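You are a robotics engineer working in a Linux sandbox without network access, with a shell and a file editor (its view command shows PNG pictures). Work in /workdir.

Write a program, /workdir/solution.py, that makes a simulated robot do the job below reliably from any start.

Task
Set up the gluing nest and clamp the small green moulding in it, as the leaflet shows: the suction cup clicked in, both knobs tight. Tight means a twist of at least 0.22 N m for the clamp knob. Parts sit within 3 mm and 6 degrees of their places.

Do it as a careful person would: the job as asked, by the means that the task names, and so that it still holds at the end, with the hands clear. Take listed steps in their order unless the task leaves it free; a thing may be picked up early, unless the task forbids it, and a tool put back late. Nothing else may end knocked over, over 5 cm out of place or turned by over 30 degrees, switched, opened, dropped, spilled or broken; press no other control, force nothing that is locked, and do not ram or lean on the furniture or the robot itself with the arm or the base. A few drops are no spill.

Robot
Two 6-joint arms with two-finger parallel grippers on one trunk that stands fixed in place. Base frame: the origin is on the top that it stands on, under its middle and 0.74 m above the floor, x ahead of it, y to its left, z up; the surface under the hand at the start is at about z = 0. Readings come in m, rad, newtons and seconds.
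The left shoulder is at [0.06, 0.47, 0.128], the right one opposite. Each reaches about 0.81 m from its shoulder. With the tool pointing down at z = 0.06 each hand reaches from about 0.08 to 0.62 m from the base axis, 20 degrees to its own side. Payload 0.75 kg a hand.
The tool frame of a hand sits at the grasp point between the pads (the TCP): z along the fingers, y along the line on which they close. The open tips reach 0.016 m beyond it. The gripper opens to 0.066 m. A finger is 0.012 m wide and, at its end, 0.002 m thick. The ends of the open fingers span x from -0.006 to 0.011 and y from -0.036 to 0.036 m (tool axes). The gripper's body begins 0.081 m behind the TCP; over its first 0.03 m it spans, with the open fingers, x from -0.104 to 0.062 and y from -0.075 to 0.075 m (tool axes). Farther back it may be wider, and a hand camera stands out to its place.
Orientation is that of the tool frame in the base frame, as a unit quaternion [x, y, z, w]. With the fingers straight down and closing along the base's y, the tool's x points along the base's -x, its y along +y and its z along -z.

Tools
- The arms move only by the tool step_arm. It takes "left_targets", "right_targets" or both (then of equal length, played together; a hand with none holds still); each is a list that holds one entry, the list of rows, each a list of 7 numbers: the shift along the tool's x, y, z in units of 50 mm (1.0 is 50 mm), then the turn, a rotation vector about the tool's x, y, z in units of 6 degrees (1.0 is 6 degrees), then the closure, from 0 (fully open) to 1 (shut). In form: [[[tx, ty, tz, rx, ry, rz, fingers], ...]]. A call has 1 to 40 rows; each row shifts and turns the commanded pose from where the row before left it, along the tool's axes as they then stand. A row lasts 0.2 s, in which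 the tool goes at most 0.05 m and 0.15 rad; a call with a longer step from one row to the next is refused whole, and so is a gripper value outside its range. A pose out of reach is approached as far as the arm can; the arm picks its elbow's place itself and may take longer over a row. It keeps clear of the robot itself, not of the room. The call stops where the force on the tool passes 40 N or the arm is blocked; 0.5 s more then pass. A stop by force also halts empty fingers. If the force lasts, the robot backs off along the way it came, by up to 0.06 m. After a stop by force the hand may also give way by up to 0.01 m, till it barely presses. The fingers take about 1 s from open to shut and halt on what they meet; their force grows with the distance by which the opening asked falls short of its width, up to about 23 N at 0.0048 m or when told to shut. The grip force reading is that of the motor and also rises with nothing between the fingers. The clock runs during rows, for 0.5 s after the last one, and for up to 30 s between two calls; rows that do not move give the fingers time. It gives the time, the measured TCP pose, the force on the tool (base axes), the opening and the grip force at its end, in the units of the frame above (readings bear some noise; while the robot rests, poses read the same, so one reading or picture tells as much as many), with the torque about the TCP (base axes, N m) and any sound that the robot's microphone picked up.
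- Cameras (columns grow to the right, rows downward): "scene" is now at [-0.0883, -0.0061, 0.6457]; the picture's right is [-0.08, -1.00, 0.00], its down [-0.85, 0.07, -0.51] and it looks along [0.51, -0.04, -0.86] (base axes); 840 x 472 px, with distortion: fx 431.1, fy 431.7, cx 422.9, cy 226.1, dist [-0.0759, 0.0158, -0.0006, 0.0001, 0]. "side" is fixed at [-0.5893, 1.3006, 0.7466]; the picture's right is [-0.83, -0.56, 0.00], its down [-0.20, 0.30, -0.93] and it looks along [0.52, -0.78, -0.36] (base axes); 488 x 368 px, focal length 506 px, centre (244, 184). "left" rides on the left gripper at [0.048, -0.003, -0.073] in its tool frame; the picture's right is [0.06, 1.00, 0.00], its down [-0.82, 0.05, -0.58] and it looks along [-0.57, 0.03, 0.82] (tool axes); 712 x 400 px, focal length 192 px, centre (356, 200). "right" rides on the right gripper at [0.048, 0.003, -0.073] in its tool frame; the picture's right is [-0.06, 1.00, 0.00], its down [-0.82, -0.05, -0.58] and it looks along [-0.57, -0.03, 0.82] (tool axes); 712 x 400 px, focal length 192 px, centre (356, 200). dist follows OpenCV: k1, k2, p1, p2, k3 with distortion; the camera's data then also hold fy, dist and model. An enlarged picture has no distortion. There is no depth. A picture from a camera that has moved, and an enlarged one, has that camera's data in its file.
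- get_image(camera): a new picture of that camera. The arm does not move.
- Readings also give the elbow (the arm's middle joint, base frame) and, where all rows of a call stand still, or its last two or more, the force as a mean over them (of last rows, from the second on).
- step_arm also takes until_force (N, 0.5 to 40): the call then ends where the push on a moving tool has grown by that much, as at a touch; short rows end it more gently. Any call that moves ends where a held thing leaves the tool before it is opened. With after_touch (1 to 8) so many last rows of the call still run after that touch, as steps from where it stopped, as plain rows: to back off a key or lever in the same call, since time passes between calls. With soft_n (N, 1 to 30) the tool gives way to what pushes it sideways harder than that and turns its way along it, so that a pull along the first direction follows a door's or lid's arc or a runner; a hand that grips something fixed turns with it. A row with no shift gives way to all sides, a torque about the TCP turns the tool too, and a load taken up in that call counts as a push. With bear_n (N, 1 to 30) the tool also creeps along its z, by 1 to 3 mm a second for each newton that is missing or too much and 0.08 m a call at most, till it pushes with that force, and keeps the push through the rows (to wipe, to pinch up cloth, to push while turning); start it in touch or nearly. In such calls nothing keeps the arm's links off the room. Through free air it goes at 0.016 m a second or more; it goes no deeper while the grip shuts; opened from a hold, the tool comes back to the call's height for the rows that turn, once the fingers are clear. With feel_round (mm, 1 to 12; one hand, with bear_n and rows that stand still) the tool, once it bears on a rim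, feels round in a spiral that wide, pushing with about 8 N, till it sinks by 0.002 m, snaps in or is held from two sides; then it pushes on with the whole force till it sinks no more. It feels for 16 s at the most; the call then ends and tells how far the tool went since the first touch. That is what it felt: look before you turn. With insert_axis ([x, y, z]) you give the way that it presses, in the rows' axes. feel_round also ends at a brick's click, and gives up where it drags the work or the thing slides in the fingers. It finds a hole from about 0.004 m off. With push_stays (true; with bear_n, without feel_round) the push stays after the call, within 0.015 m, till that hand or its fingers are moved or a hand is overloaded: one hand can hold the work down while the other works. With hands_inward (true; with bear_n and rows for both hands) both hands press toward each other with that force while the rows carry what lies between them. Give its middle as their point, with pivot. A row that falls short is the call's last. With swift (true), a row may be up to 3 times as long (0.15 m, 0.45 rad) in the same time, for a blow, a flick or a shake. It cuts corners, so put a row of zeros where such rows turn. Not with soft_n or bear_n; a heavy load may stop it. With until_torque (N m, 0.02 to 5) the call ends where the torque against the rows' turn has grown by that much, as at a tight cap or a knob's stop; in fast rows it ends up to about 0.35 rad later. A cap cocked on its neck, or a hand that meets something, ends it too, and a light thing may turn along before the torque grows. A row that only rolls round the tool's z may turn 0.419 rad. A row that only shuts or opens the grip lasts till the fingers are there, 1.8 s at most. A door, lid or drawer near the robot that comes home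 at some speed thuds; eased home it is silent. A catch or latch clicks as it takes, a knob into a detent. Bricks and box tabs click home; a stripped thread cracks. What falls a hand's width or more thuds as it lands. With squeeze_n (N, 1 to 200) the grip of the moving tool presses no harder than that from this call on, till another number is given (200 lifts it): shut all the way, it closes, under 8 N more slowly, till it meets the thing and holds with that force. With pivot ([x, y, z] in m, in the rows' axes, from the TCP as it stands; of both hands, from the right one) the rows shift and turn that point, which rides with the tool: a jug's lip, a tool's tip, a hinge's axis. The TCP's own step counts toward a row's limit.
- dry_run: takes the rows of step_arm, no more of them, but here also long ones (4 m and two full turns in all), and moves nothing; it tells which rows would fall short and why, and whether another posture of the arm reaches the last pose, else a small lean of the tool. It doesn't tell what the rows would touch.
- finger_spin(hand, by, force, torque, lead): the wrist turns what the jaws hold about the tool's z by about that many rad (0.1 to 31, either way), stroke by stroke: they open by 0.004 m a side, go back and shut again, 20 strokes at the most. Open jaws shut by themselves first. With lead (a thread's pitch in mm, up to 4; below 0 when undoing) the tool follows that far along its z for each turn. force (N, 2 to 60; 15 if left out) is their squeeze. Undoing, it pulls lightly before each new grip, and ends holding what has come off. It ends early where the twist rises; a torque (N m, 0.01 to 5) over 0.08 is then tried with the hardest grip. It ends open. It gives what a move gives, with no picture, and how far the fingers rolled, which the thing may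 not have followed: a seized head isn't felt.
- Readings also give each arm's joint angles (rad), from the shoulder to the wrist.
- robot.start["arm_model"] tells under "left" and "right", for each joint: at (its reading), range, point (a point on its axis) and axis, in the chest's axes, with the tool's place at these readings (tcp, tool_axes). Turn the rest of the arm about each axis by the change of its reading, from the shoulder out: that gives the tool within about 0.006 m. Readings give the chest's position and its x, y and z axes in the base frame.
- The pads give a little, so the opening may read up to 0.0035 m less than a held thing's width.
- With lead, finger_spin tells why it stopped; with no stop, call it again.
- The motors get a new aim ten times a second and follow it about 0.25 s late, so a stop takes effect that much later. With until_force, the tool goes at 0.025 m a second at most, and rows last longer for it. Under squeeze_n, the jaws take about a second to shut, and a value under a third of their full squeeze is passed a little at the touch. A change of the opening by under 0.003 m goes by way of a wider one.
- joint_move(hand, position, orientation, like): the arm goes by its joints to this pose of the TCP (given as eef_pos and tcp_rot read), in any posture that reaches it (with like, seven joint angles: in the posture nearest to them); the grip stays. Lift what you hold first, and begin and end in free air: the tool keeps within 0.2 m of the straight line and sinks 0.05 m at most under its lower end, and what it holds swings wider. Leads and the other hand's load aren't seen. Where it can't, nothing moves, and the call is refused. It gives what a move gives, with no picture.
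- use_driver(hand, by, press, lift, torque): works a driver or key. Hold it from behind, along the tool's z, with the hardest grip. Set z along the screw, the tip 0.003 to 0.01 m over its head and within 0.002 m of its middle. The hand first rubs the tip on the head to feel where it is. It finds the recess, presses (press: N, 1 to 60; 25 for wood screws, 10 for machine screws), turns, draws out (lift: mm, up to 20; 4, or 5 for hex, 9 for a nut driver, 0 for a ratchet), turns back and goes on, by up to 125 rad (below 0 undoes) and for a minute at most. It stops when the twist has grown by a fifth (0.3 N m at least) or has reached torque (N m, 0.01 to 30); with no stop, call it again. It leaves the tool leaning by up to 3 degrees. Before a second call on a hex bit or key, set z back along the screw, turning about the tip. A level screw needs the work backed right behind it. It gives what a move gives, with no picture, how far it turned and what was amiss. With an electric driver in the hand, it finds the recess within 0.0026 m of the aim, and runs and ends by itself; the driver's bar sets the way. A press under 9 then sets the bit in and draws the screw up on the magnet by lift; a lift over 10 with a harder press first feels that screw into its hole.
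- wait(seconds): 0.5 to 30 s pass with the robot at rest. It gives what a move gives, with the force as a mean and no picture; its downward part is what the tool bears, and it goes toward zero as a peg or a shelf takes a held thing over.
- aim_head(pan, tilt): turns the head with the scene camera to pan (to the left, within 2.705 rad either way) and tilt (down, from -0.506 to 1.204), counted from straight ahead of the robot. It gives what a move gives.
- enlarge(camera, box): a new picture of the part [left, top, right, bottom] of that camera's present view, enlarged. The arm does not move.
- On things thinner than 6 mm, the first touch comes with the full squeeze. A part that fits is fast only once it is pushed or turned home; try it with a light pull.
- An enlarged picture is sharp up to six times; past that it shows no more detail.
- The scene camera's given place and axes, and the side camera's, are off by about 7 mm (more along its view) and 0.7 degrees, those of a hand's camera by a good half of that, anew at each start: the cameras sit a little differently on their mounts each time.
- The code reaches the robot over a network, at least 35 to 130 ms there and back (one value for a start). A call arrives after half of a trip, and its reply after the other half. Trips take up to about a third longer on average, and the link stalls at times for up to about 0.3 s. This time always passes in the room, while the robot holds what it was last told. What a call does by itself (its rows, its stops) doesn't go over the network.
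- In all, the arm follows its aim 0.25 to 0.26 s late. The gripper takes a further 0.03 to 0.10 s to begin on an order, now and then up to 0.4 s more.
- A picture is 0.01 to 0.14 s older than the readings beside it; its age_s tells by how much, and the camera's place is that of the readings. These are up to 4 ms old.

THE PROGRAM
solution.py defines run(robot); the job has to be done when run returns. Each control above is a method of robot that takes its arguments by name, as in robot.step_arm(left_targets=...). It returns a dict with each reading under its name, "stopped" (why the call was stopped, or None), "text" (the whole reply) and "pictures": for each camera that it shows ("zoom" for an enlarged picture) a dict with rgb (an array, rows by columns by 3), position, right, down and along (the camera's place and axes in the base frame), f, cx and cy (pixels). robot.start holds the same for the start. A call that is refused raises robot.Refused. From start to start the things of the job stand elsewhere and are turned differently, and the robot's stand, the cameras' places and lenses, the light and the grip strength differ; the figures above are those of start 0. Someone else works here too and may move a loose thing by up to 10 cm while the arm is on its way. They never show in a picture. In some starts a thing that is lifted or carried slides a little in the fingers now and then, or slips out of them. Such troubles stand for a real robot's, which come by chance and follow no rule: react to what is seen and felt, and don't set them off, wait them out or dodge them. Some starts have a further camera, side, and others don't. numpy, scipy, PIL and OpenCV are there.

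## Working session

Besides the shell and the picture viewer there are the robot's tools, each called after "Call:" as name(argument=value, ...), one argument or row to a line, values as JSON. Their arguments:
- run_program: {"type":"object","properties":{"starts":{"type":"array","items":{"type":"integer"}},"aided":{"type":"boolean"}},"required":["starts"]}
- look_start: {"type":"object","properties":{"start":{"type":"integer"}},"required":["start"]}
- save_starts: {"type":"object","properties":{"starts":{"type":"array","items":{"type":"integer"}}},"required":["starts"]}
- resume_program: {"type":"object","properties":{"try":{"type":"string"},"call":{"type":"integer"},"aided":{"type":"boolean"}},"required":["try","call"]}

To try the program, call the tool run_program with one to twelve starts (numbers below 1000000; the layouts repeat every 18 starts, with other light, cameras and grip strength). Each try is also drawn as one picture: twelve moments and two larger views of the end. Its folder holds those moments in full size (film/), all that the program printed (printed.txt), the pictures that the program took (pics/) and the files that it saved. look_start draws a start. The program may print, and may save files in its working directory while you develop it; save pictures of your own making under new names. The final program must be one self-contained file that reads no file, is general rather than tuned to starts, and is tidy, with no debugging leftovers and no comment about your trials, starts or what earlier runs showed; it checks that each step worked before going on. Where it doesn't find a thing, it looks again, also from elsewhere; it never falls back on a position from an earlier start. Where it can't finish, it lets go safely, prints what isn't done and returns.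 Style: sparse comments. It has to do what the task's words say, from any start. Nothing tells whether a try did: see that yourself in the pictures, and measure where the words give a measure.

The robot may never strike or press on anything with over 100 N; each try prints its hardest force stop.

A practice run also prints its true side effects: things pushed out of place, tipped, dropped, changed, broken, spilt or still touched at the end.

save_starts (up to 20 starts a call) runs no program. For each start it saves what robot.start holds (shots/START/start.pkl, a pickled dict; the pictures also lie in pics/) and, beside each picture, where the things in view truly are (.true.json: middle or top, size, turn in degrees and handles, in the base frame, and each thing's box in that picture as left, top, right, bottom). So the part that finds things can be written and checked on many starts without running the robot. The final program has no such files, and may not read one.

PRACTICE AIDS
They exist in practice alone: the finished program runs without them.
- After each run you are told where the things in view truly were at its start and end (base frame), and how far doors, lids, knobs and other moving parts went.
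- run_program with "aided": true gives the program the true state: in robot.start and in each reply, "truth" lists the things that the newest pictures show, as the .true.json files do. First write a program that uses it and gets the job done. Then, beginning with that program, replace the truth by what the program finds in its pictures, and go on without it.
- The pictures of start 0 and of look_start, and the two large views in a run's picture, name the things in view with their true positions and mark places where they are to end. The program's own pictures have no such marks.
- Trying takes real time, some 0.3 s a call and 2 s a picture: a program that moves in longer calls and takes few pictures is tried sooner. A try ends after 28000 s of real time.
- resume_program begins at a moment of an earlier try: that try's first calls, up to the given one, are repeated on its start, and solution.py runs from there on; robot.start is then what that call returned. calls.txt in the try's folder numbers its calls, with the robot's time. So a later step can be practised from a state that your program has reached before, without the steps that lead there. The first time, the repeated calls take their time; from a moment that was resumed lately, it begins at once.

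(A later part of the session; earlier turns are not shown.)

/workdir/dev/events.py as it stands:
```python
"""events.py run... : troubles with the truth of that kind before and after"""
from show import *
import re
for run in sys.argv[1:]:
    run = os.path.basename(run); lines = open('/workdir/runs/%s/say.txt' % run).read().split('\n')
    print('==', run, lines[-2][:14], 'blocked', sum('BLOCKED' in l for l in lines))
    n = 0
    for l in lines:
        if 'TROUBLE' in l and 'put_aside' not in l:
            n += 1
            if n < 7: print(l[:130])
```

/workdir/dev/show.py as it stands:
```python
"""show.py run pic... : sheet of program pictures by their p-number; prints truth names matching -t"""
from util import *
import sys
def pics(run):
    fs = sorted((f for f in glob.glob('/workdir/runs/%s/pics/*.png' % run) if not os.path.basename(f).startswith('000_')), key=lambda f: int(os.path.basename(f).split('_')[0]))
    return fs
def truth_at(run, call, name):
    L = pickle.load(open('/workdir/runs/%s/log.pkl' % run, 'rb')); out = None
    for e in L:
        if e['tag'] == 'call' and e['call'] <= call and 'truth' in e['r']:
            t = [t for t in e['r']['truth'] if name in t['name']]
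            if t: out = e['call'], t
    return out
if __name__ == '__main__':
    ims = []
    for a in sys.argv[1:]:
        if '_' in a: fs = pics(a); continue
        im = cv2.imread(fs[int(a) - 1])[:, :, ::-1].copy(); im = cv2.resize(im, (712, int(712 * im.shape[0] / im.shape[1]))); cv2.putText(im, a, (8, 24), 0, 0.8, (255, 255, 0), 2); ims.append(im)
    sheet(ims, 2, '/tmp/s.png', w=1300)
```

Call:
run_program(
  starts=[53,54,55,56,57,58,59,60,61,62,63,64],
  aided=false,
)

```text
start 53: the program ran to its end; ended at 896 s after 509 calls; force stops 0; side effects: none; picture: runs/028_start53/film.png
truly, at the start (base frame, m): nest pin middle [0.365, 0.182, 0.028], turned -87.0 degrees; nest pin middle [0.324, 0.15, 0.028], turned -2.0 degrees; nest pin middle [0.438, 0.005, 0.028], turned 80.0 degrees; small green moulding middle [0.288, 0.34, 0.011], turned 128.0 degrees; rest block middle [0.279, -0.487, 0.016], turned -179.0 degrees; brass spacer middle [0.357, -0.249, 0.018], turned -84.0 degrees; clamp strap middle [0.213, -0.453, 0.006], turned 16.0 degrees; clamp washer middle [0.478, -0.245, 0.027], turned -90.0 degrees; rest block middle [0.331, -0.406, 0.016], turned 1.0 degrees; brass spacer middle [0.303, -0.207, 0.018], turned 142.0 degrees; clamp strap middle [0.265, -0.334, 0.006], turned 121.0 degrees; clamp washer middle [0.478, -0.295, 0.027], turned -90.0 degrees; suction cup middle [0.46, -0.067, 0.022], turned 79.0 degrees; clamp knob middle [0.458, -0.444, 0.012], turned -137.0 degrees; clamp knob middle [0.595, -0.434, 0.012], turned -155.0 degrees; leaflet middle [0.617, -0.05, 0.133], turned -90.0 degrees
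truly, at the end (base frame, m): nest pin middle [0.296, -0.005, 0.033], turned -101.0 degrees; nest pin middle [0.296, -0.095, 0.033], turned -14.0 degrees; nest pin middle [0.38, -0.095, 0.033], turned -159.0 degrees; small green moulding middle [0.352, -0.051, 0.062], turned -90.0 degrees; rest block middle [0.338, -0.002, 0.036], turned -90.0 degrees; brass spacer middle [0.338, 0.04, 0.038], turned -84.0 degrees; clamp strap middle [0.338, -0.136, 0.061], turned -90.0 degrees; clamp washer middle [0.338, -0.14, 0.07], turned -165.0 degrees; rest block middle [0.338, -0.098, 0.036], turned 90.0 degrees; brass spacer middle [0.338, -0.14, 0.038], turned 126.0 degrees; clamp strap middle [0.338, 0.036, 0.061], turned 91.0 degrees; clamp washer middle [0.338, 0.04, 0.07], turned -165.0 degrees; suction cup middle [0.338, -0.05, 0.03], turned 110.0 degrees; clamp knob middle [0.338, -0.14, 0.084], turned -74.0 degrees; clamp knob middle [0.338, 0.04, 0.084], turned -28.0 degrees
All parts are fitted, the cup is clicked in, and the knobs took 0.41 and 0.39 N m.

start 54: the program ran to its end; ended at 1009 s after 545 calls; force stops 0; side effects: none; picture: runs/028_start54/film.png
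truly, at the start (base frame, m): nest pin middle [0.626, 0.258, 0.028], turned 131.0 degrees; nest pin middle [0.497, 0.311, 0.028], turned -48.0 degrees; nest pin middle [0.337, 0.169, 0.028], turned 140.0 degrees; small green moulding middle [0.302, 0.339, 0.011], turned -105.0 degrees; rest block middle [0.406, -0.097, 0.016], turned -31.0 degrees; brass spacer middle [0.096, -0.073, 0.018], turned 148.0 degrees; clamp strap middle [0.624, -0.392, 0.006], turned -112.0 degrees; clamp washer middle [0.428, -0.195, 0.027], turned -90.0 degrees; rest block middle [0.442, -0.444, 0.016], turned 127.0 degrees; brass spacer middle [0.195, -0.338, 0.018], turned 94.0 degrees; clamp strap middle [0.351, -0.239, 0.006], turned -57.0 degrees; clamp washer middle [0.428, -0.245, 0.027], turned -90.0 degrees; suction cup middle [0.217, 0.211, 0.022], turned -57.0 degrees; clamp knob middle [0.462, -0.312, 0.012], turned -94.0 degrees; clamp knob middle [0.293, -0.546, 0.012], turned -99.0 degrees; leaflet middle [0.573, 0.013, 0.133], turned -90.0 degrees
truly, at the end (base frame, m): nest pin middle [0.246, -0.045, 0.033], turned 177.0 degrees; nest pin middle [0.246, 0.045, 0.033], turned 44.0 degrees; nest pin middle [0.33, -0.045, 0.033], turned 110.0 degrees; small green moulding middle [0.303, -0.001, 0.062], turned -90.0 degrees; rest block middle [0.288, -0.048, 0.036], turned 89.0 degrees; brass spacer middle [0.288, 0.09, 0.038], turned 162.0 degrees; clamp strap middle [0.288, -0.085, 0.061], turned -90.0 degrees; clamp washer middle [0.288, 0.09, 0.07], turned 14.0 degrees; rest block middle [0.288, 0.048, 0.036], turned -91.0 degrees; brass spacer middle [0.288, -0.09, 0.038], turned 48.0 degrees; clamp strap middle [0.288, 0.086, 0.061], turned 89.0 degrees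; clamp washer middle [0.288, -0.09, 0.07], turned 15.0 degrees; suction cup middle [0.288, 0.0, 0.03], turned -87.0 degrees; clamp knob middle [0.288, -0.09, 0.084], turned -29.0 degrees; clamp knob middle [0.288, 0.09, 0.084], turned -60.0 degrees
All parts are fitted, the cup is clicked in, and the knobs took 0.40 and 0.43 N m.

start 55: the program ran to its end; ended at 1008 s after 554 calls; force stops 0; side effects: none; picture: runs/028_start55/film.png
truly, at the start (base frame, m): nest pin middle [0.457, 0.008, 0.028], turned 105.0 degrees; nest pin middle [0.462, -0.047, 0.028], turned -167.0 degrees; nest pin middle [0.494, 0.062, 0.01], turned -88.0 degrees; small green moulding middle [0.168, 0.138, 0.011], turned 170.0 degrees; rest block middle [0.66, -0.346, 0.016], turned -4.0 degrees; brass spacer middle [0.457, -0.179, 0.018], turned -166.0 degrees; clamp strap middle [0.125, -0.212, 0.006], turned -142.0 degrees; clamp washer middle [0.478, -0.245, 0.027], turned -90.0 degrees; rest block middle [0.545, -0.447, 0.016], turned -127.0 degrees; brass spacer middle [0.3, -0.283, 0.018], turned 29.0 degrees; clamp strap middle [0.417, -0.438, 0.006], turned -135.0 degrees; clamp washer middle [0.478, -0.295, 0.027], turned -90.0 degrees; suction cup middle [0.551, 0.4, 0.022], turned -8.0 degrees; clamp knob middle [0.29, -0.498, 0.012], turned -128.0 degrees; clamp knob middle [0.464, -0.122, 0.012], turned 130.0 degrees; leaflet middle [0.626, -0.046, 0.133], turned -90.0 degrees
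truly, at the end (base frame, m): nest pin middle [0.296, -0.095, 0.033], turned 90.0 degrees; nest pin middle [0.38, -0.095, 0.033], turned 163.0 degrees; nest pin middle [0.296, -0.005, 0.033], turned -117.0 degrees; small green moulding middle [0.352, -0.051, 0.062], turned -90.0 degrees; rest block middle [0.338, -0.098, 0.036], turned 90.0 degrees; brass spacer middle [0.339, 0.04, 0.038], turned -165.0 degrees; clamp strap middle [0.338, -0.135, 0.061], turned -90.0 degrees; clamp washer middle [0.338, 0.04, 0.07], turned 15.0 degrees; rest block middle [0.338, -0.002, 0.036], turned -90.0 degrees; brass spacer middle [0.338, -0.14, 0.038], turned 119.0 degrees; clamp strap middle [0.339, 0.036, 0.061], turned 90.0 degrees; clamp washer middle [0.338, -0.14, 0.07], turned 15.0 degrees; suction cup middle [0.338, -0.05, 0.03], turned 1.0 degrees; clamp knob middle [0.338, 0.04, 0.084], turned -15.0 degrees; clamp knob middle [0.338, -0.14, 0.084], turned 153.0 degrees
All parts are fitted, the cup is clicked in, and the knobs took 0.40 and 0.39 N m.

start 56: the program ran to its end; ended at 910 s after 500 calls; force stops 0; side effects: none; picture: runs/028_start56/film.png
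truly, at the start (base frame, m): nest pin middle [0.267, 0.175, 0.028], turned 51.0 degrees; nest pin middle [0.485, 0.244, 0.028], turned 145.0 degrees; nest pin middle [0.088, 0.087, 0.028], turned 26.0 degrees; small green moulding middle [0.101, 0.288, 0.011], turned -97.0 degrees; rest block middle [0.039, -0.142, 0.016], turned -152.0 degrees; brass spacer middle [0.103, -0.24, 0.018], turned 106.0 degrees; clamp strap middle [0.33, 0.049, 0.006], turned 80.0 degrees; clamp washer middle [0.328, -0.195, 0.027], turned -90.0 degrees; rest block middle [0.212, -0.223, 0.016], turned -75.0 degrees; brass spacer middle [0.34, -0.34, 0.018], turned -53.0 degrees; clamp strap middle [0.024, -0.225, 0.006], turned -1.0 degrees; clamp washer middle [0.328, -0.245, 0.027], turned -90.0 degrees; suction cup middle [0.127, 0.146, 0.022], turned -108.0 degrees; clamp knob middle [0.236, -0.422, 0.012], turned -110.0 degrees; clamp knob middle [0.133, -0.301, 0.012], turned 76.0 degrees; leaflet middle [0.471, -0.026, 0.133], turned -88.0 degrees
truly, at the end (base frame, m): nest pin middle [0.146, -0.045, 0.033], turned 37.0 degrees; nest pin middle [0.146, 0.045, 0.033], turned 176.0 degrees; nest pin middle [0.23, -0.045, 0.033], turned 115.0 degrees; small green moulding middle [0.202, 0.0, 0.062], turned -90.0 degrees; brass spacer middle [0.187, 0.09, 0.038], turned 76.0 degrees; clamp strap middle [0.188, 0.086, 0.061], turned 90.0 degrees; clamp washer middle [0.188, -0.089, 0.07], turned 30.0 degrees; rest block middle [0.188, -0.048, 0.036], turned -90.0 degrees; brass spacer middle [0.188, -0.089, 0.038], turned 38.0 degrees; clamp strap middle [0.188, -0.086, 0.061], turned -90.0 degrees; clamp washer middle [0.188, 0.091, 0.07], turned -16.0 degrees; suction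 cup middle [0.188, 0.0, 0.03], turned -168.0 degrees; clamp knob middle [0.188, -0.09, 0.084], turned -57.0 degrees; clamp knob middle [0.188, 0.09, 0.084], turned 48.0 degrees
All parts are fitted, the cup is clicked in, and the knobs took 0.40 and 0.40 N m.

start 57: the program ran to its end; ended at 858 s after 486 calls; force stops 0; side effects: none; picture: runs/028_start57/film.png
truly, at the start (base frame, m): nest pin middle [0.366, -0.105, 0.028], turned -39.0 degrees; nest pin middle [0.374, 0.012, 0.028], turned -136.0 degrees; nest pin middle [0.282, 0.131, 0.01], turned -96.0 degrees; small green moulding middle [0.137, 0.227, 0.011], turned 158.0 degrees; rest block middle [0.112, -0.323, 0.016], turned -144.0 degrees; brass spacer middle [0.562, -0.308, 0.018], turned 53.0 degrees; clamp strap middle [0.256, -0.488, 0.006], turned -124.0 degrees; clamp washer middle [0.378, -0.245, 0.027], turned -90.0 degrees; rest block middle [0.223, -0.267, 0.016], turned -144.0 degrees; brass spacer middle [0.061, -0.312, 0.018], turned 88.0 degrees; clamp strap middle [0.439, -0.406, 0.006], turned 166.0 degrees; clamp washer middle [0.378, -0.295, 0.027], turned -90.0 degrees; suction cup middle [0.219, 0.102, 0.01], turned -12.0 degrees; clamp knob middle [0.202, -0.344, 0.012], turned -98.0 degrees; clamp knob middle [0.373, -0.18, 0.012], turned -179.0 degrees
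truly, at the end (base frame, m): nest pin middle [0.28, -0.095, 0.033], turned -10.0 degrees; nest pin middle [0.196, -0.095, 0.033], turned -166.0 degrees; nest pin middle [0.196, -0.005, 0.033], turned 77.0 degrees; small green moulding middle [0.251, -0.05, 0.062], turned -90.0 degrees; rest block middle [0.238, -0.097, 0.036], turned -90.0 degrees; brass spacer middle [0.238, -0.139, 0.038], turned 81.0 degrees; clamp strap middle [0.238, -0.136, 0.061], turned -90.0 degrees; clamp washer middle [0.238, -0.14, 0.07], turned -14.0 degrees; rest block middle [0.238, -0.002, 0.036], turned -90.0 degrees; brass spacer middle [0.238, 0.04, 0.038], turned -57.0 degrees; clamp strap middle [0.238, 0.036, 0.061], turned 90.0 degrees; suction cup middle [0.238, -0.05, 0.03], turned 4.0 degrees; clamp knob middle [0.238, -0.14, 0.084], turned 171.0 degrees; clamp knob middle [0.238, 0.04, 0.084], turned 85.0 degrees
All parts are fitted, the cup is clicked in, and the knobs took 0.39 and 0.38 N m.

start 58: the program ran to its end; ended at 896 s after 503 calls; force stops 0; side effects: none; picture: runs/028_start58/film.png
truly, at the start (base frame, m): nest pin middle [0.534, 0.319, 0.028], turned -113.0 degrees; nest pin middle [0.422, 0.408, 0.028], turned -38.0 degrees; nest pin middle [0.336, 0.205, 0.028], turned 58.0 degrees; small green moulding middle [0.1, 0.199, 0.011], turned 104.0 degrees; rest block middle [0.525, -0.258, 0.016], turned -120.0 degrees; brass spacer middle [0.238, -0.172, 0.018], turned -150.0 degrees; clamp strap middle [0.305, -0.242, 0.006], turned 109.0 degrees; clamp washer middle [0.428, -0.195, 0.027], turned -90.0 degrees; rest block middle [0.589, -0.364, 0.016], turned -54.0 degrees; brass spacer middle [0.126, -0.353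, 0.018], turned -158.0 degrees; clamp strap middle [0.339, -0.446, 0.006], turned 12.0 degrees; clamp washer middle [0.428, -0.245, 0.027], turned -87.0 degrees; suction cup middle [0.425, 0.055, 0.022], turned 69.0 degrees; clamp knob middle [0.421, -0.329, 0.012], turned 97.0 degrees; clamp knob middle [0.314, -0.344, 0.012], turned 15.0 degrees; leaflet middle [0.573, 0.003, 0.133], turned -92.0 degrees
truly, at the end (base frame, m): nest pin middle [0.246, 0.045, 0.033], turned -171.0 degrees; nest pin middle [0.33, -0.045, 0.033], turned -98.0 degrees; nest pin middle [0.246, -0.045, 0.033], turned 28.0 degrees; small green moulding middle [0.302, 0.0, 0.062], turned -90.0 degrees; rest block middle [0.288, -0.048, 0.036], turned 90.0 degrees; brass spacer middle [0.288, 0.09, 0.038], turned -180.0 degrees; clamp strap middle [0.288, 0.085, 0.061], turned 90.0 degrees; clamp washer middle [0.287, -0.09, 0.07], turned -165.0 degrees; rest block middle [0.288, 0.048, 0.036], turned 90.0 degrees; brass spacer middle [0.288, -0.09, 0.038], turned -128.0 degrees; clamp strap middle [0.288, -0.085, 0.061], turned -90.0 degrees; clamp washer middle [0.288, 0.09, 0.07], turned 17.0 degrees; suction cup middle [0.288, 0.0, 0.03], turned 174.0 degrees; clamp knob middle [0.288, 0.09, 0.084], turned -162.0 degrees; clamp knob middle [0.288, -0.09, 0.084], turned 45.0 degrees
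All parts are fitted, the cup is clicked in, and the knobs took 0.38 and 0.42 N m.

start 59: the program ran to its end; ended at 882 s after 517 calls; force stops 0; side effects: none; picture: runs/028_start59/film.png
truly, at the start (base frame, m): nest pin middle [0.506, 0.381, 0.028], turned 98.0 degrees; nest pin middle [0.42, 0.018, 0.028], turned -159.0 degrees; nest pin middle [0.511, 0.318, 0.028], turned 67.0 degrees; small green moulding middle [0.272, 0.239, 0.011], turned 74.0 degrees; rest block middle [0.223, -0.337, 0.016], turned 12.0 degrees; brass spacer middle [0.203, -0.439, 0.018], turned 111.0 degrees; clamp strap middle [0.327, -0.169, 0.006], turned -1.0 degrees; clamp washer middle [0.428, -0.195, 0.027], turned -90.0 degrees; rest block middle [0.101, -0.274, 0.016], turned -118.0 degrees; brass spacer middle [0.456, -0.325, 0.018], turned -151.0 degrees; clamp strap middle [0.37, -0.337, 0.006], turned -50.0 degrees; clamp washer middle [0.428, -0.245, 0.027], turned -90.0 degrees; suction cup middle [0.411, 0.082, 0.022], turned -38.0 degrees; clamp knob middle [0.274, -0.237, 0.012], turned 1.0 degrees; clamp knob middle [0.208, -0.182, 0.012], turned -77.0 degrees; leaflet middle [0.564, 0.044, 0.133], turned -90.0 degrees
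truly, at the end (base frame, m): nest pin middle [0.246, -0.045, 0.033], turned 38.0 degrees; nest pin middle [0.33, -0.045, 0.033], turned -159.0 degrees; nest pin middle [0.246, 0.045, 0.033], turned -8.0 degrees; small green moulding middle [0.302, 0.0, 0.062], turned -90.0 degrees; rest block middle [0.288, 0.048, 0.036], turned 90.0 degrees; brass spacer middle [0.288, -0.089, 0.038], turned 172.0 degrees; clamp strap middle [0.288, -0.085, 0.061], turned -91.0 degrees; clamp washer middle [0.288, -0.09, 0.07], turned 15.0 degrees; rest block middle [0.288, -0.048, 0.036], turned -90.0 degrees; brass spacer middle [0.288, 0.09, 0.038], turned -61.0 degrees; clamp strap middle [0.288, 0.086, 0.061], turned 91.0 degrees; clamp washer middle [0.288, 0.09, 0.07], turned 15.0 degrees; suction cup middle [0.288, 0.0, 0.03], turned -38.0 degrees; clamp knob middle [0.288, 0.09, 0.084], turned 18.0 degrees; clamp knob middle [0.288, -0.09, 0.084], turned 43.0 degrees
All parts are fitted, the cup is clicked in, and the knobs took 0.38 and 0.43 N m.

start 60: the program ran to its end; ended at 939 s after 508 calls; force stops 0; side effects: none; picture: runs/028_start60/film.png
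truly, at the start (base frame, m): nest pin middle [0.246, 0.414, 0.028], turned -116.0 degrees; nest pin middle [0.409, 0.336, 0.028], turned -3.0 degrees; nest pin middle [0.38, 0.056, 0.028], turned -122.0 degrees; small green moulding middle [0.159, 0.248, 0.011], turned 13.0 degrees; rest block middle [0.199, -0.547, 0.016], turned 114.0 degrees; brass spacer middle [0.422, -0.417, 0.018], turned -155.0 degrees; clamp strap middle [0.18, -0.229, 0.006], turned -175.0 degrees; clamp washer middle [0.386, -0.227, 0.015], turned -97.0 degrees; rest block middle [0.315, -0.267, 0.016], turned 17.0 degrees; brass spacer middle [0.386, -0.467, 0.018], turned -165.0 degrees; clamp strap middle [0.179, -0.308, 0.006], turned -16.0 degrees; clamp washer middle [0.37, -0.271, 0.015], turned -87.0 degrees; suction cup middle [0.433, 0.206, 0.01], turned -113.0 degrees; clamp knob middle [0.263, -0.348, 0.012], turned 124.0 degrees; clamp knob middle [0.341, -0.4, 0.012], turned 130.0 degrees; leaflet middle [0.527, -0.042, 0.133], turned -91.0 degrees
truly, at the end (base frame, m): nest pin middle [0.196, -0.005, 0.033], turned -176.0 degrees; nest pin middle [0.196, -0.095, 0.033], turned 101.0 degrees; nest pin middle [0.28, -0.095, 0.033], turned -18.0 degrees; small green moulding middle [0.252, -0.049, 0.062], turned -90.0 degrees; rest block middle [0.238, -0.098, 0.036], turned -90.0 degrees; brass spacer middle [0.238, -0.14, 0.038], turned -48.0 degrees; clamp strap middle [0.238, 0.035, 0.061], turned 91.0 degrees; clamp washer middle [0.238, 0.04, 0.07], turned -127.0 degrees; rest block middle [0.238, -0.002, 0.036], turned 90.0 degrees; brass spacer middle [0.239, 0.04, 0.038], turned -30.0 degrees; clamp strap middle [0.238, -0.136, 0.061], turned -90.0 degrees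; clamp washer middle [0.238, -0.14, 0.07], turned -88.0 degrees; suction cup middle [0.238, -0.05, 0.03], turned -175.0 degrees; clamp knob middle [0.238, -0.14, 0.084], turned -172.0 degrees; clamp knob middle [0.238, 0.04, 0.084], turned -131.0 degrees
All parts are fitted, the cup is clicked in, and the knobs took 0.38 and 0.40 N m.

start 61: the program ran to its end; ended at 1076 s after 589 calls; force stops 0; side effects: none; picture: runs/028_start61/film.png
truly, at the start (base frame, m): nest pin middle [0.392, 0.406, 0.028], turned 83.0 degrees; nest pin middle [0.478, 0.012, 0.028], turned 27.0 degrees; nest pin middle [0.4, 0.481, 0.01], turned -142.0 degrees; small green moulding middle [0.249, 0.305, 0.011], turned -45.0 degrees; rest block middle [0.182, -0.016, 0.016], turned -66.0 degrees; brass spacer middle [0.177, -0.214, 0.018], turned 81.0 degrees; clamp strap middle [0.677, -0.167, 0.006], turned -156.0 degrees; clamp washer middle [0.478, -0.145, 0.027], turned -90.0 degrees; rest block middle [0.487, -0.286, 0.016], turned -149.0 degrees; brass spacer middle [0.307, -0.166, 0.018], turned -16.0 degrees; clamp strap middle [0.393, -0.282, 0.006], turned 76.0 degrees; clamp washer middle [0.478, -0.195, 0.027], turned -90.0 degrees; suction cup middle [0.387, 0.471, 0.022], turned 49.0 degrees; clamp knob middle [0.155, -0.344, 0.012], turned -43.0 degrees; clamp knob middle [0.248, -0.349, 0.012], turned 100.0 degrees; leaflet middle [0.619, 0.162, 0.133], turned -91.0 degrees
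truly, at the end (base frame, m): nest pin middle [0.38, 0.005, 0.033], turned 19.0 degrees; nest pin middle [0.296, 0.005, 0.033], turned 32.0 degrees; nest pin middle [0.296, 0.095, 0.033], turned 153.0 degrees; small green moulding middle [0.353, 0.05, 0.062], turned -90.0 degrees; rest block middle [0.338, 0.098, 0.036], turned -90.0 degrees; brass spacer middle [0.338, -0.04, 0.038], turned 11.0 degrees; clamp strap middle [0.338, -0.036, 0.061], turned -89.0 degrees; clamp washer middle [0.338, -0.04, 0.07], turned 15.0 degrees; rest block middle [0.338, 0.002, 0.036], turned -90.0 degrees; brass spacer middle [0.338, 0.14, 0.038], turned -60.0 degrees; clamp strap middle [0.338, 0.135, 0.061], turned 90.0 degrees; clamp washer middle [0.338, 0.141, 0.07], turned 15.0 degrees; suction cup middle [0.338, 0.05, 0.03], turned 19.0 degrees; clamp knob middle [0.338, -0.04, 0.084], turned -73.0 degrees; clamp knob middle [0.338, 0.14, 0.084], turned -149.0 degrees
All parts are fitted, the cup is clicked in, and the knobs took 0.41 and 0.39 N m.

start 62: the program ran to its end; ended at 950 s after 512 calls; force stops 0; side effects: none; picture: runs/028_start62/film.png
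truly, at the start (base frame, m): nest pin middle [0.372, 0.402, 0.01], turned 178.0 degrees; nest pin middle [0.375, 0.075, 0.028], turned -82.0 degrees; nest pin middle [0.441, 0.208, 0.028], turned -37.0 degrees; small green moulding middle [0.193, 0.215, 0.011], turned 129.0 degrees; rest block middle [0.351, -0.352, 0.016], turned 94.0 degrees; brass spacer middle [0.381, -0.056, 0.018], turned -114.0 degrees; clamp strap middle [0.213, -0.526, 0.006], turned 9.0 degrees; clamp washer middle [0.378, -0.245, 0.027], turned -90.0 degrees; rest block middle [0.45, -0.281, 0.016], turned 93.0 degrees; brass spacer middle [0.384, -0.428, 0.018], turned 49.0 degrees; clamp strap middle [0.368, -0.169, 0.006], turned 148.0 degrees; clamp washer middle [0.378, -0.295, 0.027], turned -90.0 degrees; suction cup middle [0.38, 0.0, 0.022], turned -128.0 degrees; clamp knob middle [0.526, -0.378, 0.012], turned -105.0 degrees; clamp knob middle [0.33, -0.443, 0.012], turned -10.0 degrees; leaflet middle [0.523, -0.04, 0.133], turned -90.0 degrees
truly, at the end (base frame, m): nest pin middle [0.196, -0.005, 0.033], turned 56.0 degrees; nest pin middle [0.28, -0.095, 0.033], turned 8.0 degrees; nest pin middle [0.196, -0.095, 0.033], turned -97.0 degrees; small green moulding middle [0.252, -0.05, 0.062], turned -90.0 degrees; rest block middle [0.238, -0.002, 0.036], turned 90.0 degrees; brass spacer middle [0.237, 0.04, 0.038], turned -83.0 degrees; clamp strap middle [0.238, -0.135, 0.061], turned -90.0 degrees; clamp washer middle [0.238, -0.141, 0.07], turned 30.0 degrees; rest block middle [0.238, -0.098, 0.036], turned -90.0 degrees; brass spacer middle [0.238, -0.14, 0.038], turned 168.0 degrees; clamp strap middle [0.238, 0.035, 0.061], turned 90.0 degrees; clamp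 washer middle [0.238, 0.04, 0.07], turned 15.0 degrees; suction cup middle [0.238, -0.05, 0.03], turned -158.0 degrees; clamp knob middle [0.238, -0.14, 0.084], turned 107.0 degrees; clamp knob middle [0.238, 0.04, 0.084], turned 136.0 degrees
All parts are fitted, the cup is clicked in, and the knobs took 0.42 and 0.39 N m.

start 63: the program ran to its end; ended at 1045 s after 553 calls; force stops 0; side effects: none; picture: runs/028_start63/film.png
truly, at the start (base frame, m): nest pin middle [0.615, 0.306, 0.028], turned -50.0 degrees; nest pin middle [0.407, 0.231, 0.028], turned 152.0 degrees; nest pin middle [0.571, 0.415, 0.01], turned 93.0 degrees; small green moulding middle [0.274, 0.341, 0.011], turned 172.0 degrees; rest block middle [0.464, 0.021, 0.016], turned 32.0 degrees; brass spacer middle [0.284, -0.377, 0.018], turned 132.0 degrees; clamp strap middle [0.148, -0.053, 0.006], turned 60.0 degrees; clamp washer middle [0.478, -0.145, 0.027], turned -90.0 degrees; rest block middle [0.355, -0.364, 0.016], turned -118.0 degrees; brass spacer middle [0.286, -0.306, 0.018], turned -1.0 degrees; clamp strap middle [0.159, -0.272, 0.006], turned -5.0 degrees; clamp washer middle [0.478, -0.195, 0.027], turned -90.0 degrees; suction cup middle [0.112, 0.111, 0.022], turned -117.0 degrees; clamp knob middle [0.388, -0.134, 0.012], turned 94.0 degrees; clamp knob middle [0.509, -0.341, 0.012], turned -21.0 degrees; leaflet middle [0.618, 0.049, 0.133], turned -89.0 degrees
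truly, at the end (base frame, m): nest pin middle [0.296, 0.005, 0.033], turned 61.0 degrees; nest pin middle [0.38, 0.005, 0.033], turned 132.0 degrees; nest pin middle [0.296, 0.095, 0.033], turned 72.0 degrees; small green moulding middle [0.353, 0.051, 0.062], turned -90.0 degrees; rest block middle [0.338, 0.002, 0.036], turned 90.0 degrees; brass spacer middle [0.338, -0.04, 0.038], turned -91.0 degrees; clamp strap middle [0.339, 0.135, 0.061], turned 90.0 degrees; clamp washer middle [0.338, 0.14, 0.07], turned 15.0 degrees; rest block middle [0.338, 0.098, 0.036], turned 90.0 degrees; brass spacer middle [0.338, 0.14, 0.038], turned 104.0 degrees; clamp strap middle [0.337, -0.036, 0.061], turned -90.0 degrees; clamp washer middle [0.338, -0.04, 0.07], turned 14.0 degrees; suction cup middle [0.338, 0.05, 0.03], turned -27.0 degrees; clamp knob middle [0.338, -0.04, 0.084], turned 151.0 degrees; clamp knob middle [0.338, 0.14, 0.084], turned 77.0 degrees
All parts are fitted, the cup is clicked in, and the knobs took 0.41 and 0.43 N m.

start 64: the program ran to its end; ended at 934 s after 535 calls; force stops 0; side effects: none; picture: runs/028_start64/film.png
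truly, at the start (base frame, m): nest pin middle [0.355, 0.058, 0.028], turned -108.0 degrees; nest pin middle [0.45, 0.22, 0.028], turned -174.0 degrees; nest pin middle [0.464, 0.366, 0.028], turned -58.0 degrees; small green moulding middle [0.208, 0.285, 0.011], turned 119.0 degrees; rest block middle [0.354, -0.38, 0.016], turned -134.0 degrees; brass spacer middle [0.223, -0.212, 0.018], turned -110.0 degrees; clamp strap middle [0.305, -0.286, 0.006], turned 179.0 degrees; clamp washer middle [0.384, -0.179, 0.02], turned -95.0 degrees; rest block middle [0.204, -0.35, 0.016], turned 83.0 degrees; brass spacer middle [0.385, -0.471, 0.018], turned -179.0 degrees; clamp strap middle [0.36, -0.03, 0.006], turned -86.0 degrees; clamp washer middle [0.378, -0.245, 0.027], turned -90.0 degrees; suction cup middle [0.335, -0.102, 0.022], turned -134.0 degrees; clamp knob middle [0.103, -0.224, 0.012], turned 27.0 degrees; clamp knob middle [0.101, -0.321, 0.012], turned 45.0 degrees; leaflet middle [0.525, -0.041, 0.133], turned -92.0 degrees
truly, at the end (base frame, m): nest pin middle [0.28, -0.045, 0.033], turned -108.0 degrees; nest pin middle [0.196, 0.045, 0.033], turned 96.0 degrees; nest pin middle [0.196, -0.045, 0.033], turned -118.0 degrees; small green moulding middle [0.252, 0.001, 0.062], turned -90.0 degrees; rest block middle [0.238, 0.048, 0.036], turned -90.0 degrees; brass spacer middle [0.238, 0.09, 0.038], turned -169.0 degrees; clamp strap middle [0.238, -0.086, 0.061], turned -90.0 degrees; clamp washer middle [0.237, -0.09, 0.07], turned -75.0 degrees; rest block middle [0.238, -0.048, 0.036], turned 90.0 degrees; brass spacer middle [0.238, -0.09, 0.038], turned -134.0 degrees; clamp strap middle [0.238, 0.086, 0.061], turned 90.0 degrees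; clamp washer middle [0.238, 0.09, 0.07], turned -16.0 degrees; suction cup middle [0.238, 0.0, 0.03], turned -105.0 degrees; clamp knob middle [0.238, 0.09, 0.084], turned -58.0 degrees; clamp knob middle [0.238, -0.09, 0.084], turned 80.0 degrees
All parts are fitted, the cup is clicked in, and the knobs took 0.39 and 0.38 N m.
```

```bash
cd /workdir/dev; python3 events.py ../runs/028* | cut -c1-220 | head -120; ls ../runs/028_start57/film | head -20
```

```text
== 028_start53  891.0 c507 p1 blocked 1
== 028_start54 1003.7 c543 p1 blocked 1
 122.1 c79 p45 TROUBLE advance the rest block lies otherwise than planned
 175.9 c103 p52 TROUBLE advance the rest block is not where it was
 280.8 c163 p68 TROUBLE advance the left arm was stopped (stopped in row 16 (left hand): the held thing left the tool; the command
 280.8 c163 p68 TROUBLE examine the nest pin is not in the hand
== 028_start55 1002.9 c552 p1 blocked 0
  90.3 c52 p36 TROUBLE advance the suction cup is not where it was
 120.0 c67 p41 TROUBLE advance the suction cup sits badly in the hand
 136.1 c75 p43 TROUBLE advance the suction cup is not where it was
== 028_start56  904.5 c498 p1 blocked 0
== 028_start57  850.5 c484 p1 blocked 0
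== 028_start58  890.2 c501 p1 blocked 0
== 028_start59  876.7 c515 p1 blocked 1
== 028_start60  933.3 c506 p1 blocked 0
== 028_start61 1070.5 c587 p1 blocked 0
 484.6 c286 p122 TROUBLE advance the spacer is not in the hand
 485.5 c287 p122 TROUBLE lookout the left arm was stopped (stopped in row 1 (left hand): the held thing left the tool; the command
 586.8 c343 p137 TROUBLE advance the strap is not where it was
== 028_start62  945.0 c510 p1 blocked 0
== 028_start63 1039.1 c551 p1 blocked 0
 434.2 c238 p81 TROUBLE advance the spacer is not where it was
== 028_start64  928.3 c533 p1 blocked 0
 308.8 c202 p74 TROUBLE advance the spacer is not where it was
 368.4 c237 p83 TROUBLE advance the right arm was stopped (stopped in row 5 (right hand): the held thing left the tool; the comman
 368.4 c237 p83 TROUBLE examine the spacer is not in the hand
 434.4 c277 p93 TROUBLE advance the left arm was stopped (stopped in row 3 (left hand): the held thing left the tool; the commande
 434.4 c277 p93 TROUBLE examine the strap is not in the hand
 791.0 c464 p131 TROUBLE advance the knob sits badly in the hand
00_0s.png
01_35s.png
02_62s.png
03_100s.png
04_152s.png
05_217s.png
06_276s.png
07_384s.png
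08_528s.png
09_687s.png
10_763s.png
11_858s.png
```

View /workdir/runs/028_start57/film.png

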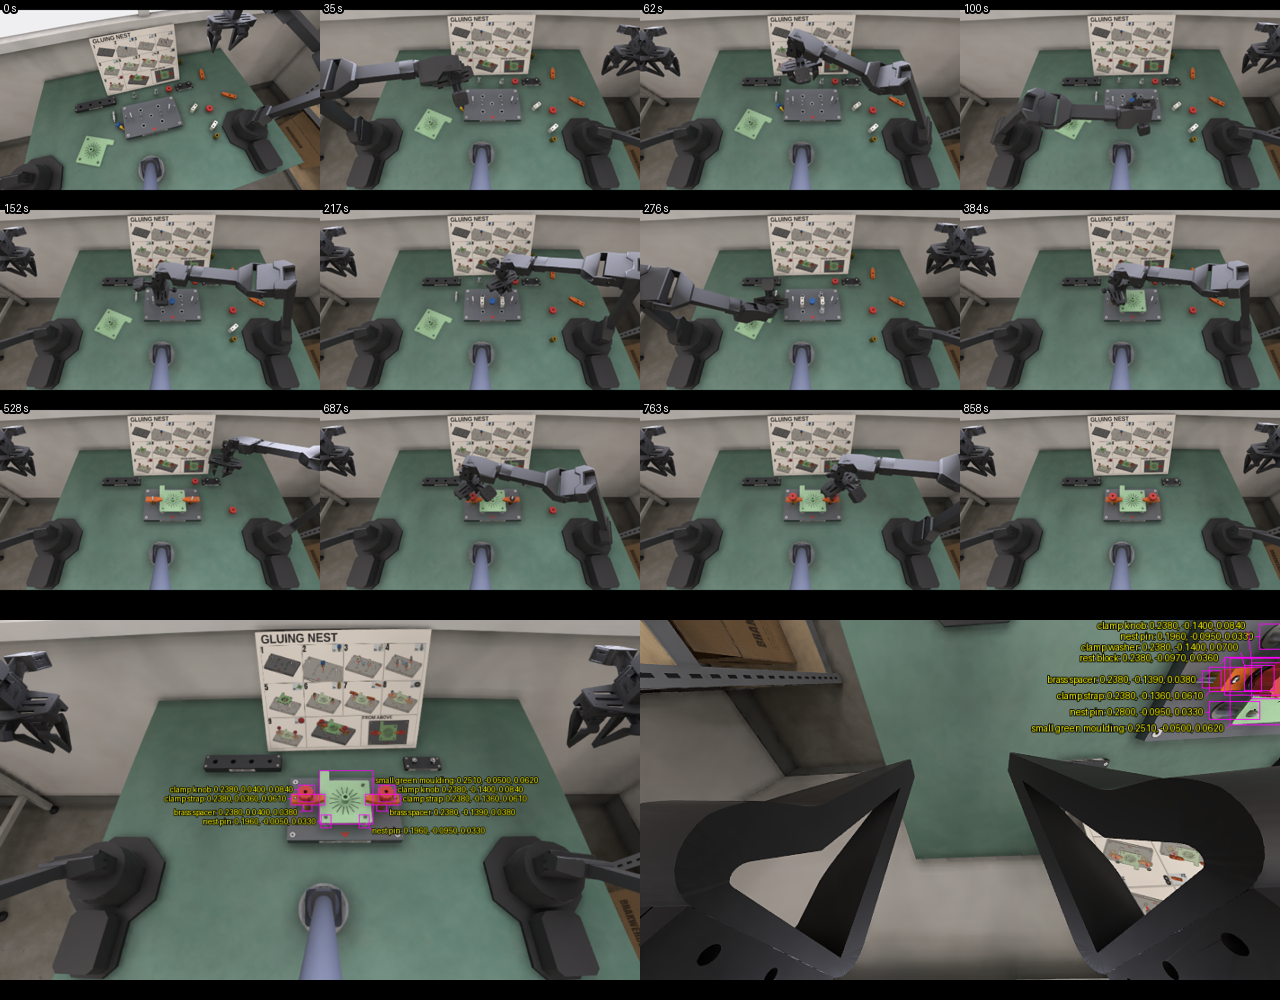

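```bash
cd /workdir/runs && f(){ awk -v a=$2 -v b=$3 '{c=$2; sub("c","",c); if (c+0>=a && c+0<=b) print}' 028_start$1/say.txt | cut -c1-200; }; echo 55; f 55 45 95; echo 61; f 61 270 300; echo 64; f 64 450 480
```

```text
55
  74.4 c46 p33   plate right 0.71 595 moved [-0.03 -0.1   0.12]
  74.4 c46 p33 HUNT ['nest pin'] [0.47 0.06 0.03]
  85.2 c50 p35 seed nest pin [498.  56.] 0.65 0.78 101 [-0.17 15.16]
  85.2 c50 p35 PLAN suction cup left 0.26 from [554.35 398.85  21.44] direct tilt 10.15 open 42.00
  90.3 c52 p36   sight suction cup 0.14 20 [28.97 81.33] z 8.33 0.15
  90.3 c52 p36 TROUBLE advance the suction cup is not where it was
  90.3 c52 p36 HUNT ['suction cup'] [0.55 0.4  0.03]
  95.8 c54 p37 HUNT ['suction cup'] None
 100.4 c57 p39 seed suction cup [528. 452.] 0.59 0.91 125 [0.16 6.46]
 100.4 c57 p39 PLAN suction cup left 3.24 from [527.69 433.16   9.99] direct tilt 40.66 open 42.00
 108.4 c59 p40   sight suction cup 0.91 120 [1.77 0.25] z 5.28 0.16
 116.4 c64 p40   width 25.10 of 26.00 miss [ 0.58 -0.85]
 120.0 c67 p41   in hand 0.24 30 [-4.95 -0.09 -3.    0.61 -6.37 -0.51] w 25.80
 120.0 c67 p41   in hand 0.33 33 [ -6.29  -0.28  -3.11   1.01 -22.67  -0.85] w 25.80
 120.0 c67 p41   in hand 0.33 33 [ -6.16  -0.25  -3.31   0.89 -22.46  -0.75] w 25.80
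 120.0 c67 p41 TROUBLE advance the suction cup sits badly in the hand
 126.3 c69 p42   in hand 0.18 23 [-5.51 -0.45 -4.82  0.2   1.11 -0.17] w 24.70
 126.3 c69 p42   in hand 0.36 32 [-10.21  -1.52  -1.01   4.55 -26.05  -3.84] w 24.70
 126.3 c69 p42   in hand 0.37 33 [-10.24  -1.55  -0.97   5.   -26.08  -4.21] w 24.70
 126.3 c69 p42 TROUBLE put_aside the suction cup sits badly in the hand
 134.7 c73 p42 PLAN suction cup left 3.17 from [338.33 294.17  12.12] direct tilt 40.15 open 42.00
 136.1 c75 p43   sight suction cup 0.20 27 [9.94 2.63] z 8.96 0.16
 136.1 c75 p43 TROUBLE advance the suction cup is not where it was
 136.1 c75 p43 HUNT ['suction cup'] [0.34 0.29 0.03]
 142.6 c78 p45 seed suction cup [364. 302.] 0.65 0.95 102 [0.16 5.85]
 142.6 c78 p45 PLAN suction cup left 3.24 from [371.74 310.37   9.3 ] direct tilt 40.88 open 42.00
 148.8 c80 p46   sight suction cup 0.92 122 [0.9  0.34] z 5.96 0.16
 156.3 c85 p46   width 25.10 of 26.00 miss [ 0.7  -0.68]
 159.9 c88 p47   in hand 0.90 104 [ 0.04 -0.13  0.35  0.6   0.41 -0.5 ] w 25.10
 169.8 c91 p48   plate left 0.77 419 moved [ 0.08 -0.05 -0.06]
 169.8 c92 p49   in hand 0.91 106 [ 0.2   0.02 -0.28 -0.11 -0.57  0.08] w 25.10
61
 460.1 c271 p119   lower [ 0.06 -0.22  0.98] ang [-0.11 -0.06  0.24] F 1.40
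 461.5 c272 p119   lower [ 0.43 -0.54  0.89] ang [-0.04 -0.02  0.25] F 7.70
 461.5 c273 p120   in hand 0.79 154 [ 0.06 -0.03  0.01 -0.01 -0.03  0.05] w 16.60
 461.5 c273 p120   placed [ 0.38 -0.48 -0.12] 0.21
 466.9 c277 p121   sight moulding 0.89 224 [0.63 0.24] z 52.15 1.00
 466.9 c277 p121 PLAN spacer left 3.39 from [ 179.32 -208.84   16.93] direct tilt 40.27 open 36.00
 472.7 c279 p122   sight spacer 0.91 101 [0.7  0.25] z 34.71 -1.00
 480.6 c284 p122   width 19.10 of 20.00 miss [ 0.57 -1.07]
 484.6 c286 p122 TROUBLE advance the spacer is not in the hand
 484.6 c286 p122 HUNT ['spacer'] [ 0.18 -0.21  0.03]
 485.5 c287 p122    TEXT step_arm stopped in row 1 (left hand): the held thing left the tool; the commanded pose is now the measured one
 485.5 c287 p122 TROUBLE lookout the left arm was stopped (stopped in row 1 (left hand): the held thing left the tool; the commanded pose is now the measured one)
 485.5 c287 p122 HUNT ['spacer'] None
 493.5 c291 p124 seed spacer [ 178. -216.] 0.72 0.90 103 [ 1.  -0.6]
 493.5 c291 p124 PLAN spacer left 3.43 from [ 308.95 -161.55   16.84] direct tilt 40.40 open 36.00
 502.1 c293 p125   sight spacer 0.98 112 [0.88 1.52] z -0.98 1.00
 510.1 c298 p125   width 19.10 of 20.00 miss [0.09 0.08]
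64
 770.9 c452 p129   sight knob 0.75 124 [0.45 0.31] z 72.34 1.00
 770.9 c452 p129 PLAN knob right 1.27 from [ 102.19 -315.71   13.41] direct tilt 0.38 open 51.00
 780.0 c456 p130   sight knob 0.81 136 [1.15 0.61] z 0.92 1.00
 787.9 c461 p130   width 35.00 of 35.00 miss [ 0.76 -0.29]
 791.0 c464 p131   in hand 0.17 14 [-3.71 -1.3  -0.3   0.53 -6.13 -0.02] w 13.50
 791.0 c464 p131   in hand 0.24 20 [ -2.76  -1.52  -1.76   2.52 -17.58  -0.06] w 13.50
 791.0 c464 p131   in hand 0.22 19 [-18.29   3.24   4.18   7.94  29.63   0.11] w 13.50
 791.0 c464 p131 TROUBLE advance the knob sits badly in the hand
 792.8 c465 p131    TEXT step_arm stopped in row 1 (right hand): the held thing left the tool; the commanded pose is now the measured one
 792.8 c465 p131 TROUBLE put_aside the right arm was stopped (stopped in row 1 (right hand): the held thing left the tool; the commanded pose is now the measured one)
 800.4 c469 p131 PLAN knob right 3.48 from [ 102.72 -317.98   10.04] direct tilt 0.40 open 51.00
 803.1 c472 p132   sight knob 0.11 18 [11.64 44.66] z 6.23 0.71
 803.1 c472 p132 TROUBLE advance the knob is not where it was
 803.1 c472 p132 HUNT ['knob'] [ 0.1  -0.32  0.03]
 811.0 c475 p134 seed knob [ 148. -320.] 0.91 0.79 133 [0.72 7.2 ]
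 811.0 c475 p134 PLAN knob right 1.91 from [ 134.01 -321.75   15.62] direct tilt 44.24 open 51.00
 816.5 c477 p135   sight knob 0.78 127 [1.4  0.23] z 6.71 0.72
```

```bash
cd /workdir/dev && cat show.py; cat events.py; cat i6.py | head -30
```

```text
"""show.py run pic... : sheet of program pictures by their p-number; prints truth names matching -t"""
from util import *
import sys
def pics(run):
    fs = sorted((f for f in glob.glob('/workdir/runs/%s/pics/*.png' % run) if not os.path.basename(f).startswith('000_')), key=lambda f: int(os.path.basename(f).split('_')[0]))
    return fs
def truth_at(run, call, name):
    L = pickle.load(open('/workdir/runs/%s/log.pkl' % run, 'rb')); out = None
    for e in L:
        if e['tag'] == 'call' and e['call'] <= call and 'truth' in e['r']:
            t = [t for t in e['r']['truth'] if name in t['name']]
            if t: out = e['call'], t
    return out
if __name__ == '__main__':
    ims = []
    for a in sys.argv[1:]:
        if '_' in a: fs = pics(a); continue
        im = cv2.imread(fs[int(a) - 1])[:, :, ::-1].copy(); im = cv2.resize(im, (712, int(712 * im.shape[0] / im.shape[1]))); cv2.putText(im, a, (8, 24), 0, 0.8, (255, 255, 0), 2); ims.append(im)
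    sheet(ims, 2, '/tmp/s.png', w=1300)
"""events.py run... : troubles with the truth of that kind before and after"""
from show import *
import re
for run in sys.argv[1:]:
    run = os.path.basename(run); lines = open('/workdir/runs/%s/say.txt' % run).read().split('\n')
    print('==', run, lines[-2][:14], 'blocked', sum('BLOCKED' in l for l in lines))
    n = 0
    for l in lines:
        if 'TROUBLE' in l and 'put_aside' not in l:
            n += 1
            if n < 7: print(l[:130])
import pickle, numpy as np, sys
L = pickle.load(open('../runs/%s/log.pkl' % sys.argv[1],'rb'))
for e in L:
    if e['tag']=='call' and int(sys.argv[2])<=e['call']<=int(sys.argv[3]):
        r=e['r']
        if e['a'][0]!='step_arm': print(e['call'], e['a'][0]); continue
        h = 'left' if 'left_targets' in e['kw'] else 'right'
        rows=np.array(e['kw'][h+'_targets'][0]); print(e['call'], h[0], len(rows), (rows[:,:3].sum(0)*50).round(1), round(rows[-1,6],2), r[h+'_eef_pos'], r[h+'_contact_force'], r[h+'_width'], r[h+'_gripper_force'], r.get('heard') or '', r['stopped'] or '', [(t['centre'], t.get('tilt')) for t in r.get('truth', []) if len(sys.argv) > 4 and sys.argv[4] in t['name']][:3] or '')
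```

```bash
cd /workdir/dev && python3 show.py 028_start55 36 40 41 42 43 46 && python3 i6.py 028_start55 59 75
```

```text
59 enlarge
60 l 5 [-19.8   6.   17.5] 0.36 [0.5093, 0.4504, 0.0505] [0.3, 0.3, 2.2] 0.0422 0.1   
61 l 6 [-13.7   0.   15.9] 0.36 [0.5102, 0.4507, 0.0295] [1.0, -0.6, 1.8] 0.0422 0.1   
62 l 3 [-4.1  0.3  4.7] 0.36 [0.5104, 0.4503, 0.0231] [1.5, 0.2, 1.2] 0.0422 0.1   
63 l 2 [-1.9  0.2  1.8] 0.36 [0.5102, 0.4506, 0.0206] [0.1, 0.5, 1.5] 0.0422 0.0   
64 l 5 [0. 0. 0.] 1.0 [0.5096, 0.4507, 0.0199] [-1.0, 0.0, 3.3] 0.0251 32.8   
65 l 5 [ 17.9  -1.2 -18.4] 1.0 [0.5084, 0.451, 0.0306] [3.3, 0.5, -2.2] 0.0251 33.0   
66 l 7 [ 24.3  -4.5 -22.3] 1.0 [0.5091, 0.4501, 0.0603] [0.0, 0.5, -3.0] 0.0258 33.1   
67 enlarge
68 l 25 [ 59.8 154.2  82.2] 1.0 [0.3564, 0.3063, 0.0443] [-3.9, -2.1, 8.8] 0.0247 33.0   
69 enlarge
70 l 8 [-12.4   1.9  18.7] 1.0 [0.3531, 0.305, 0.023] [-1.9, -2.6, 8.3] 0.0239 32.7   
71 l 4 [0. 0. 0.] 0.4 [0.3532, 0.3051, 0.0228] [0.8, 0.3, -0.4] 0.0399 0.1   
72 l 5 [ 13.4  -5.3 -23.7] 0.4 [0.3544, 0.3092, 0.0308] [-0.8, -0.5, -2.4] 0.0399 0.1   
73 l 6 [ 24.6  -2.9 -26. ] 0.4 [0.3546, 0.3084, 0.0663] [-0.8, -0.2, -2.0] 0.0399 0.0   
74 l 4 [ 6.5 -1.4 -3.7] 0.36 [0.3536, 0.3063, 0.0747] [0.2, -0.1, -1.7] 0.0418 0.0   
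75 enlarge
```

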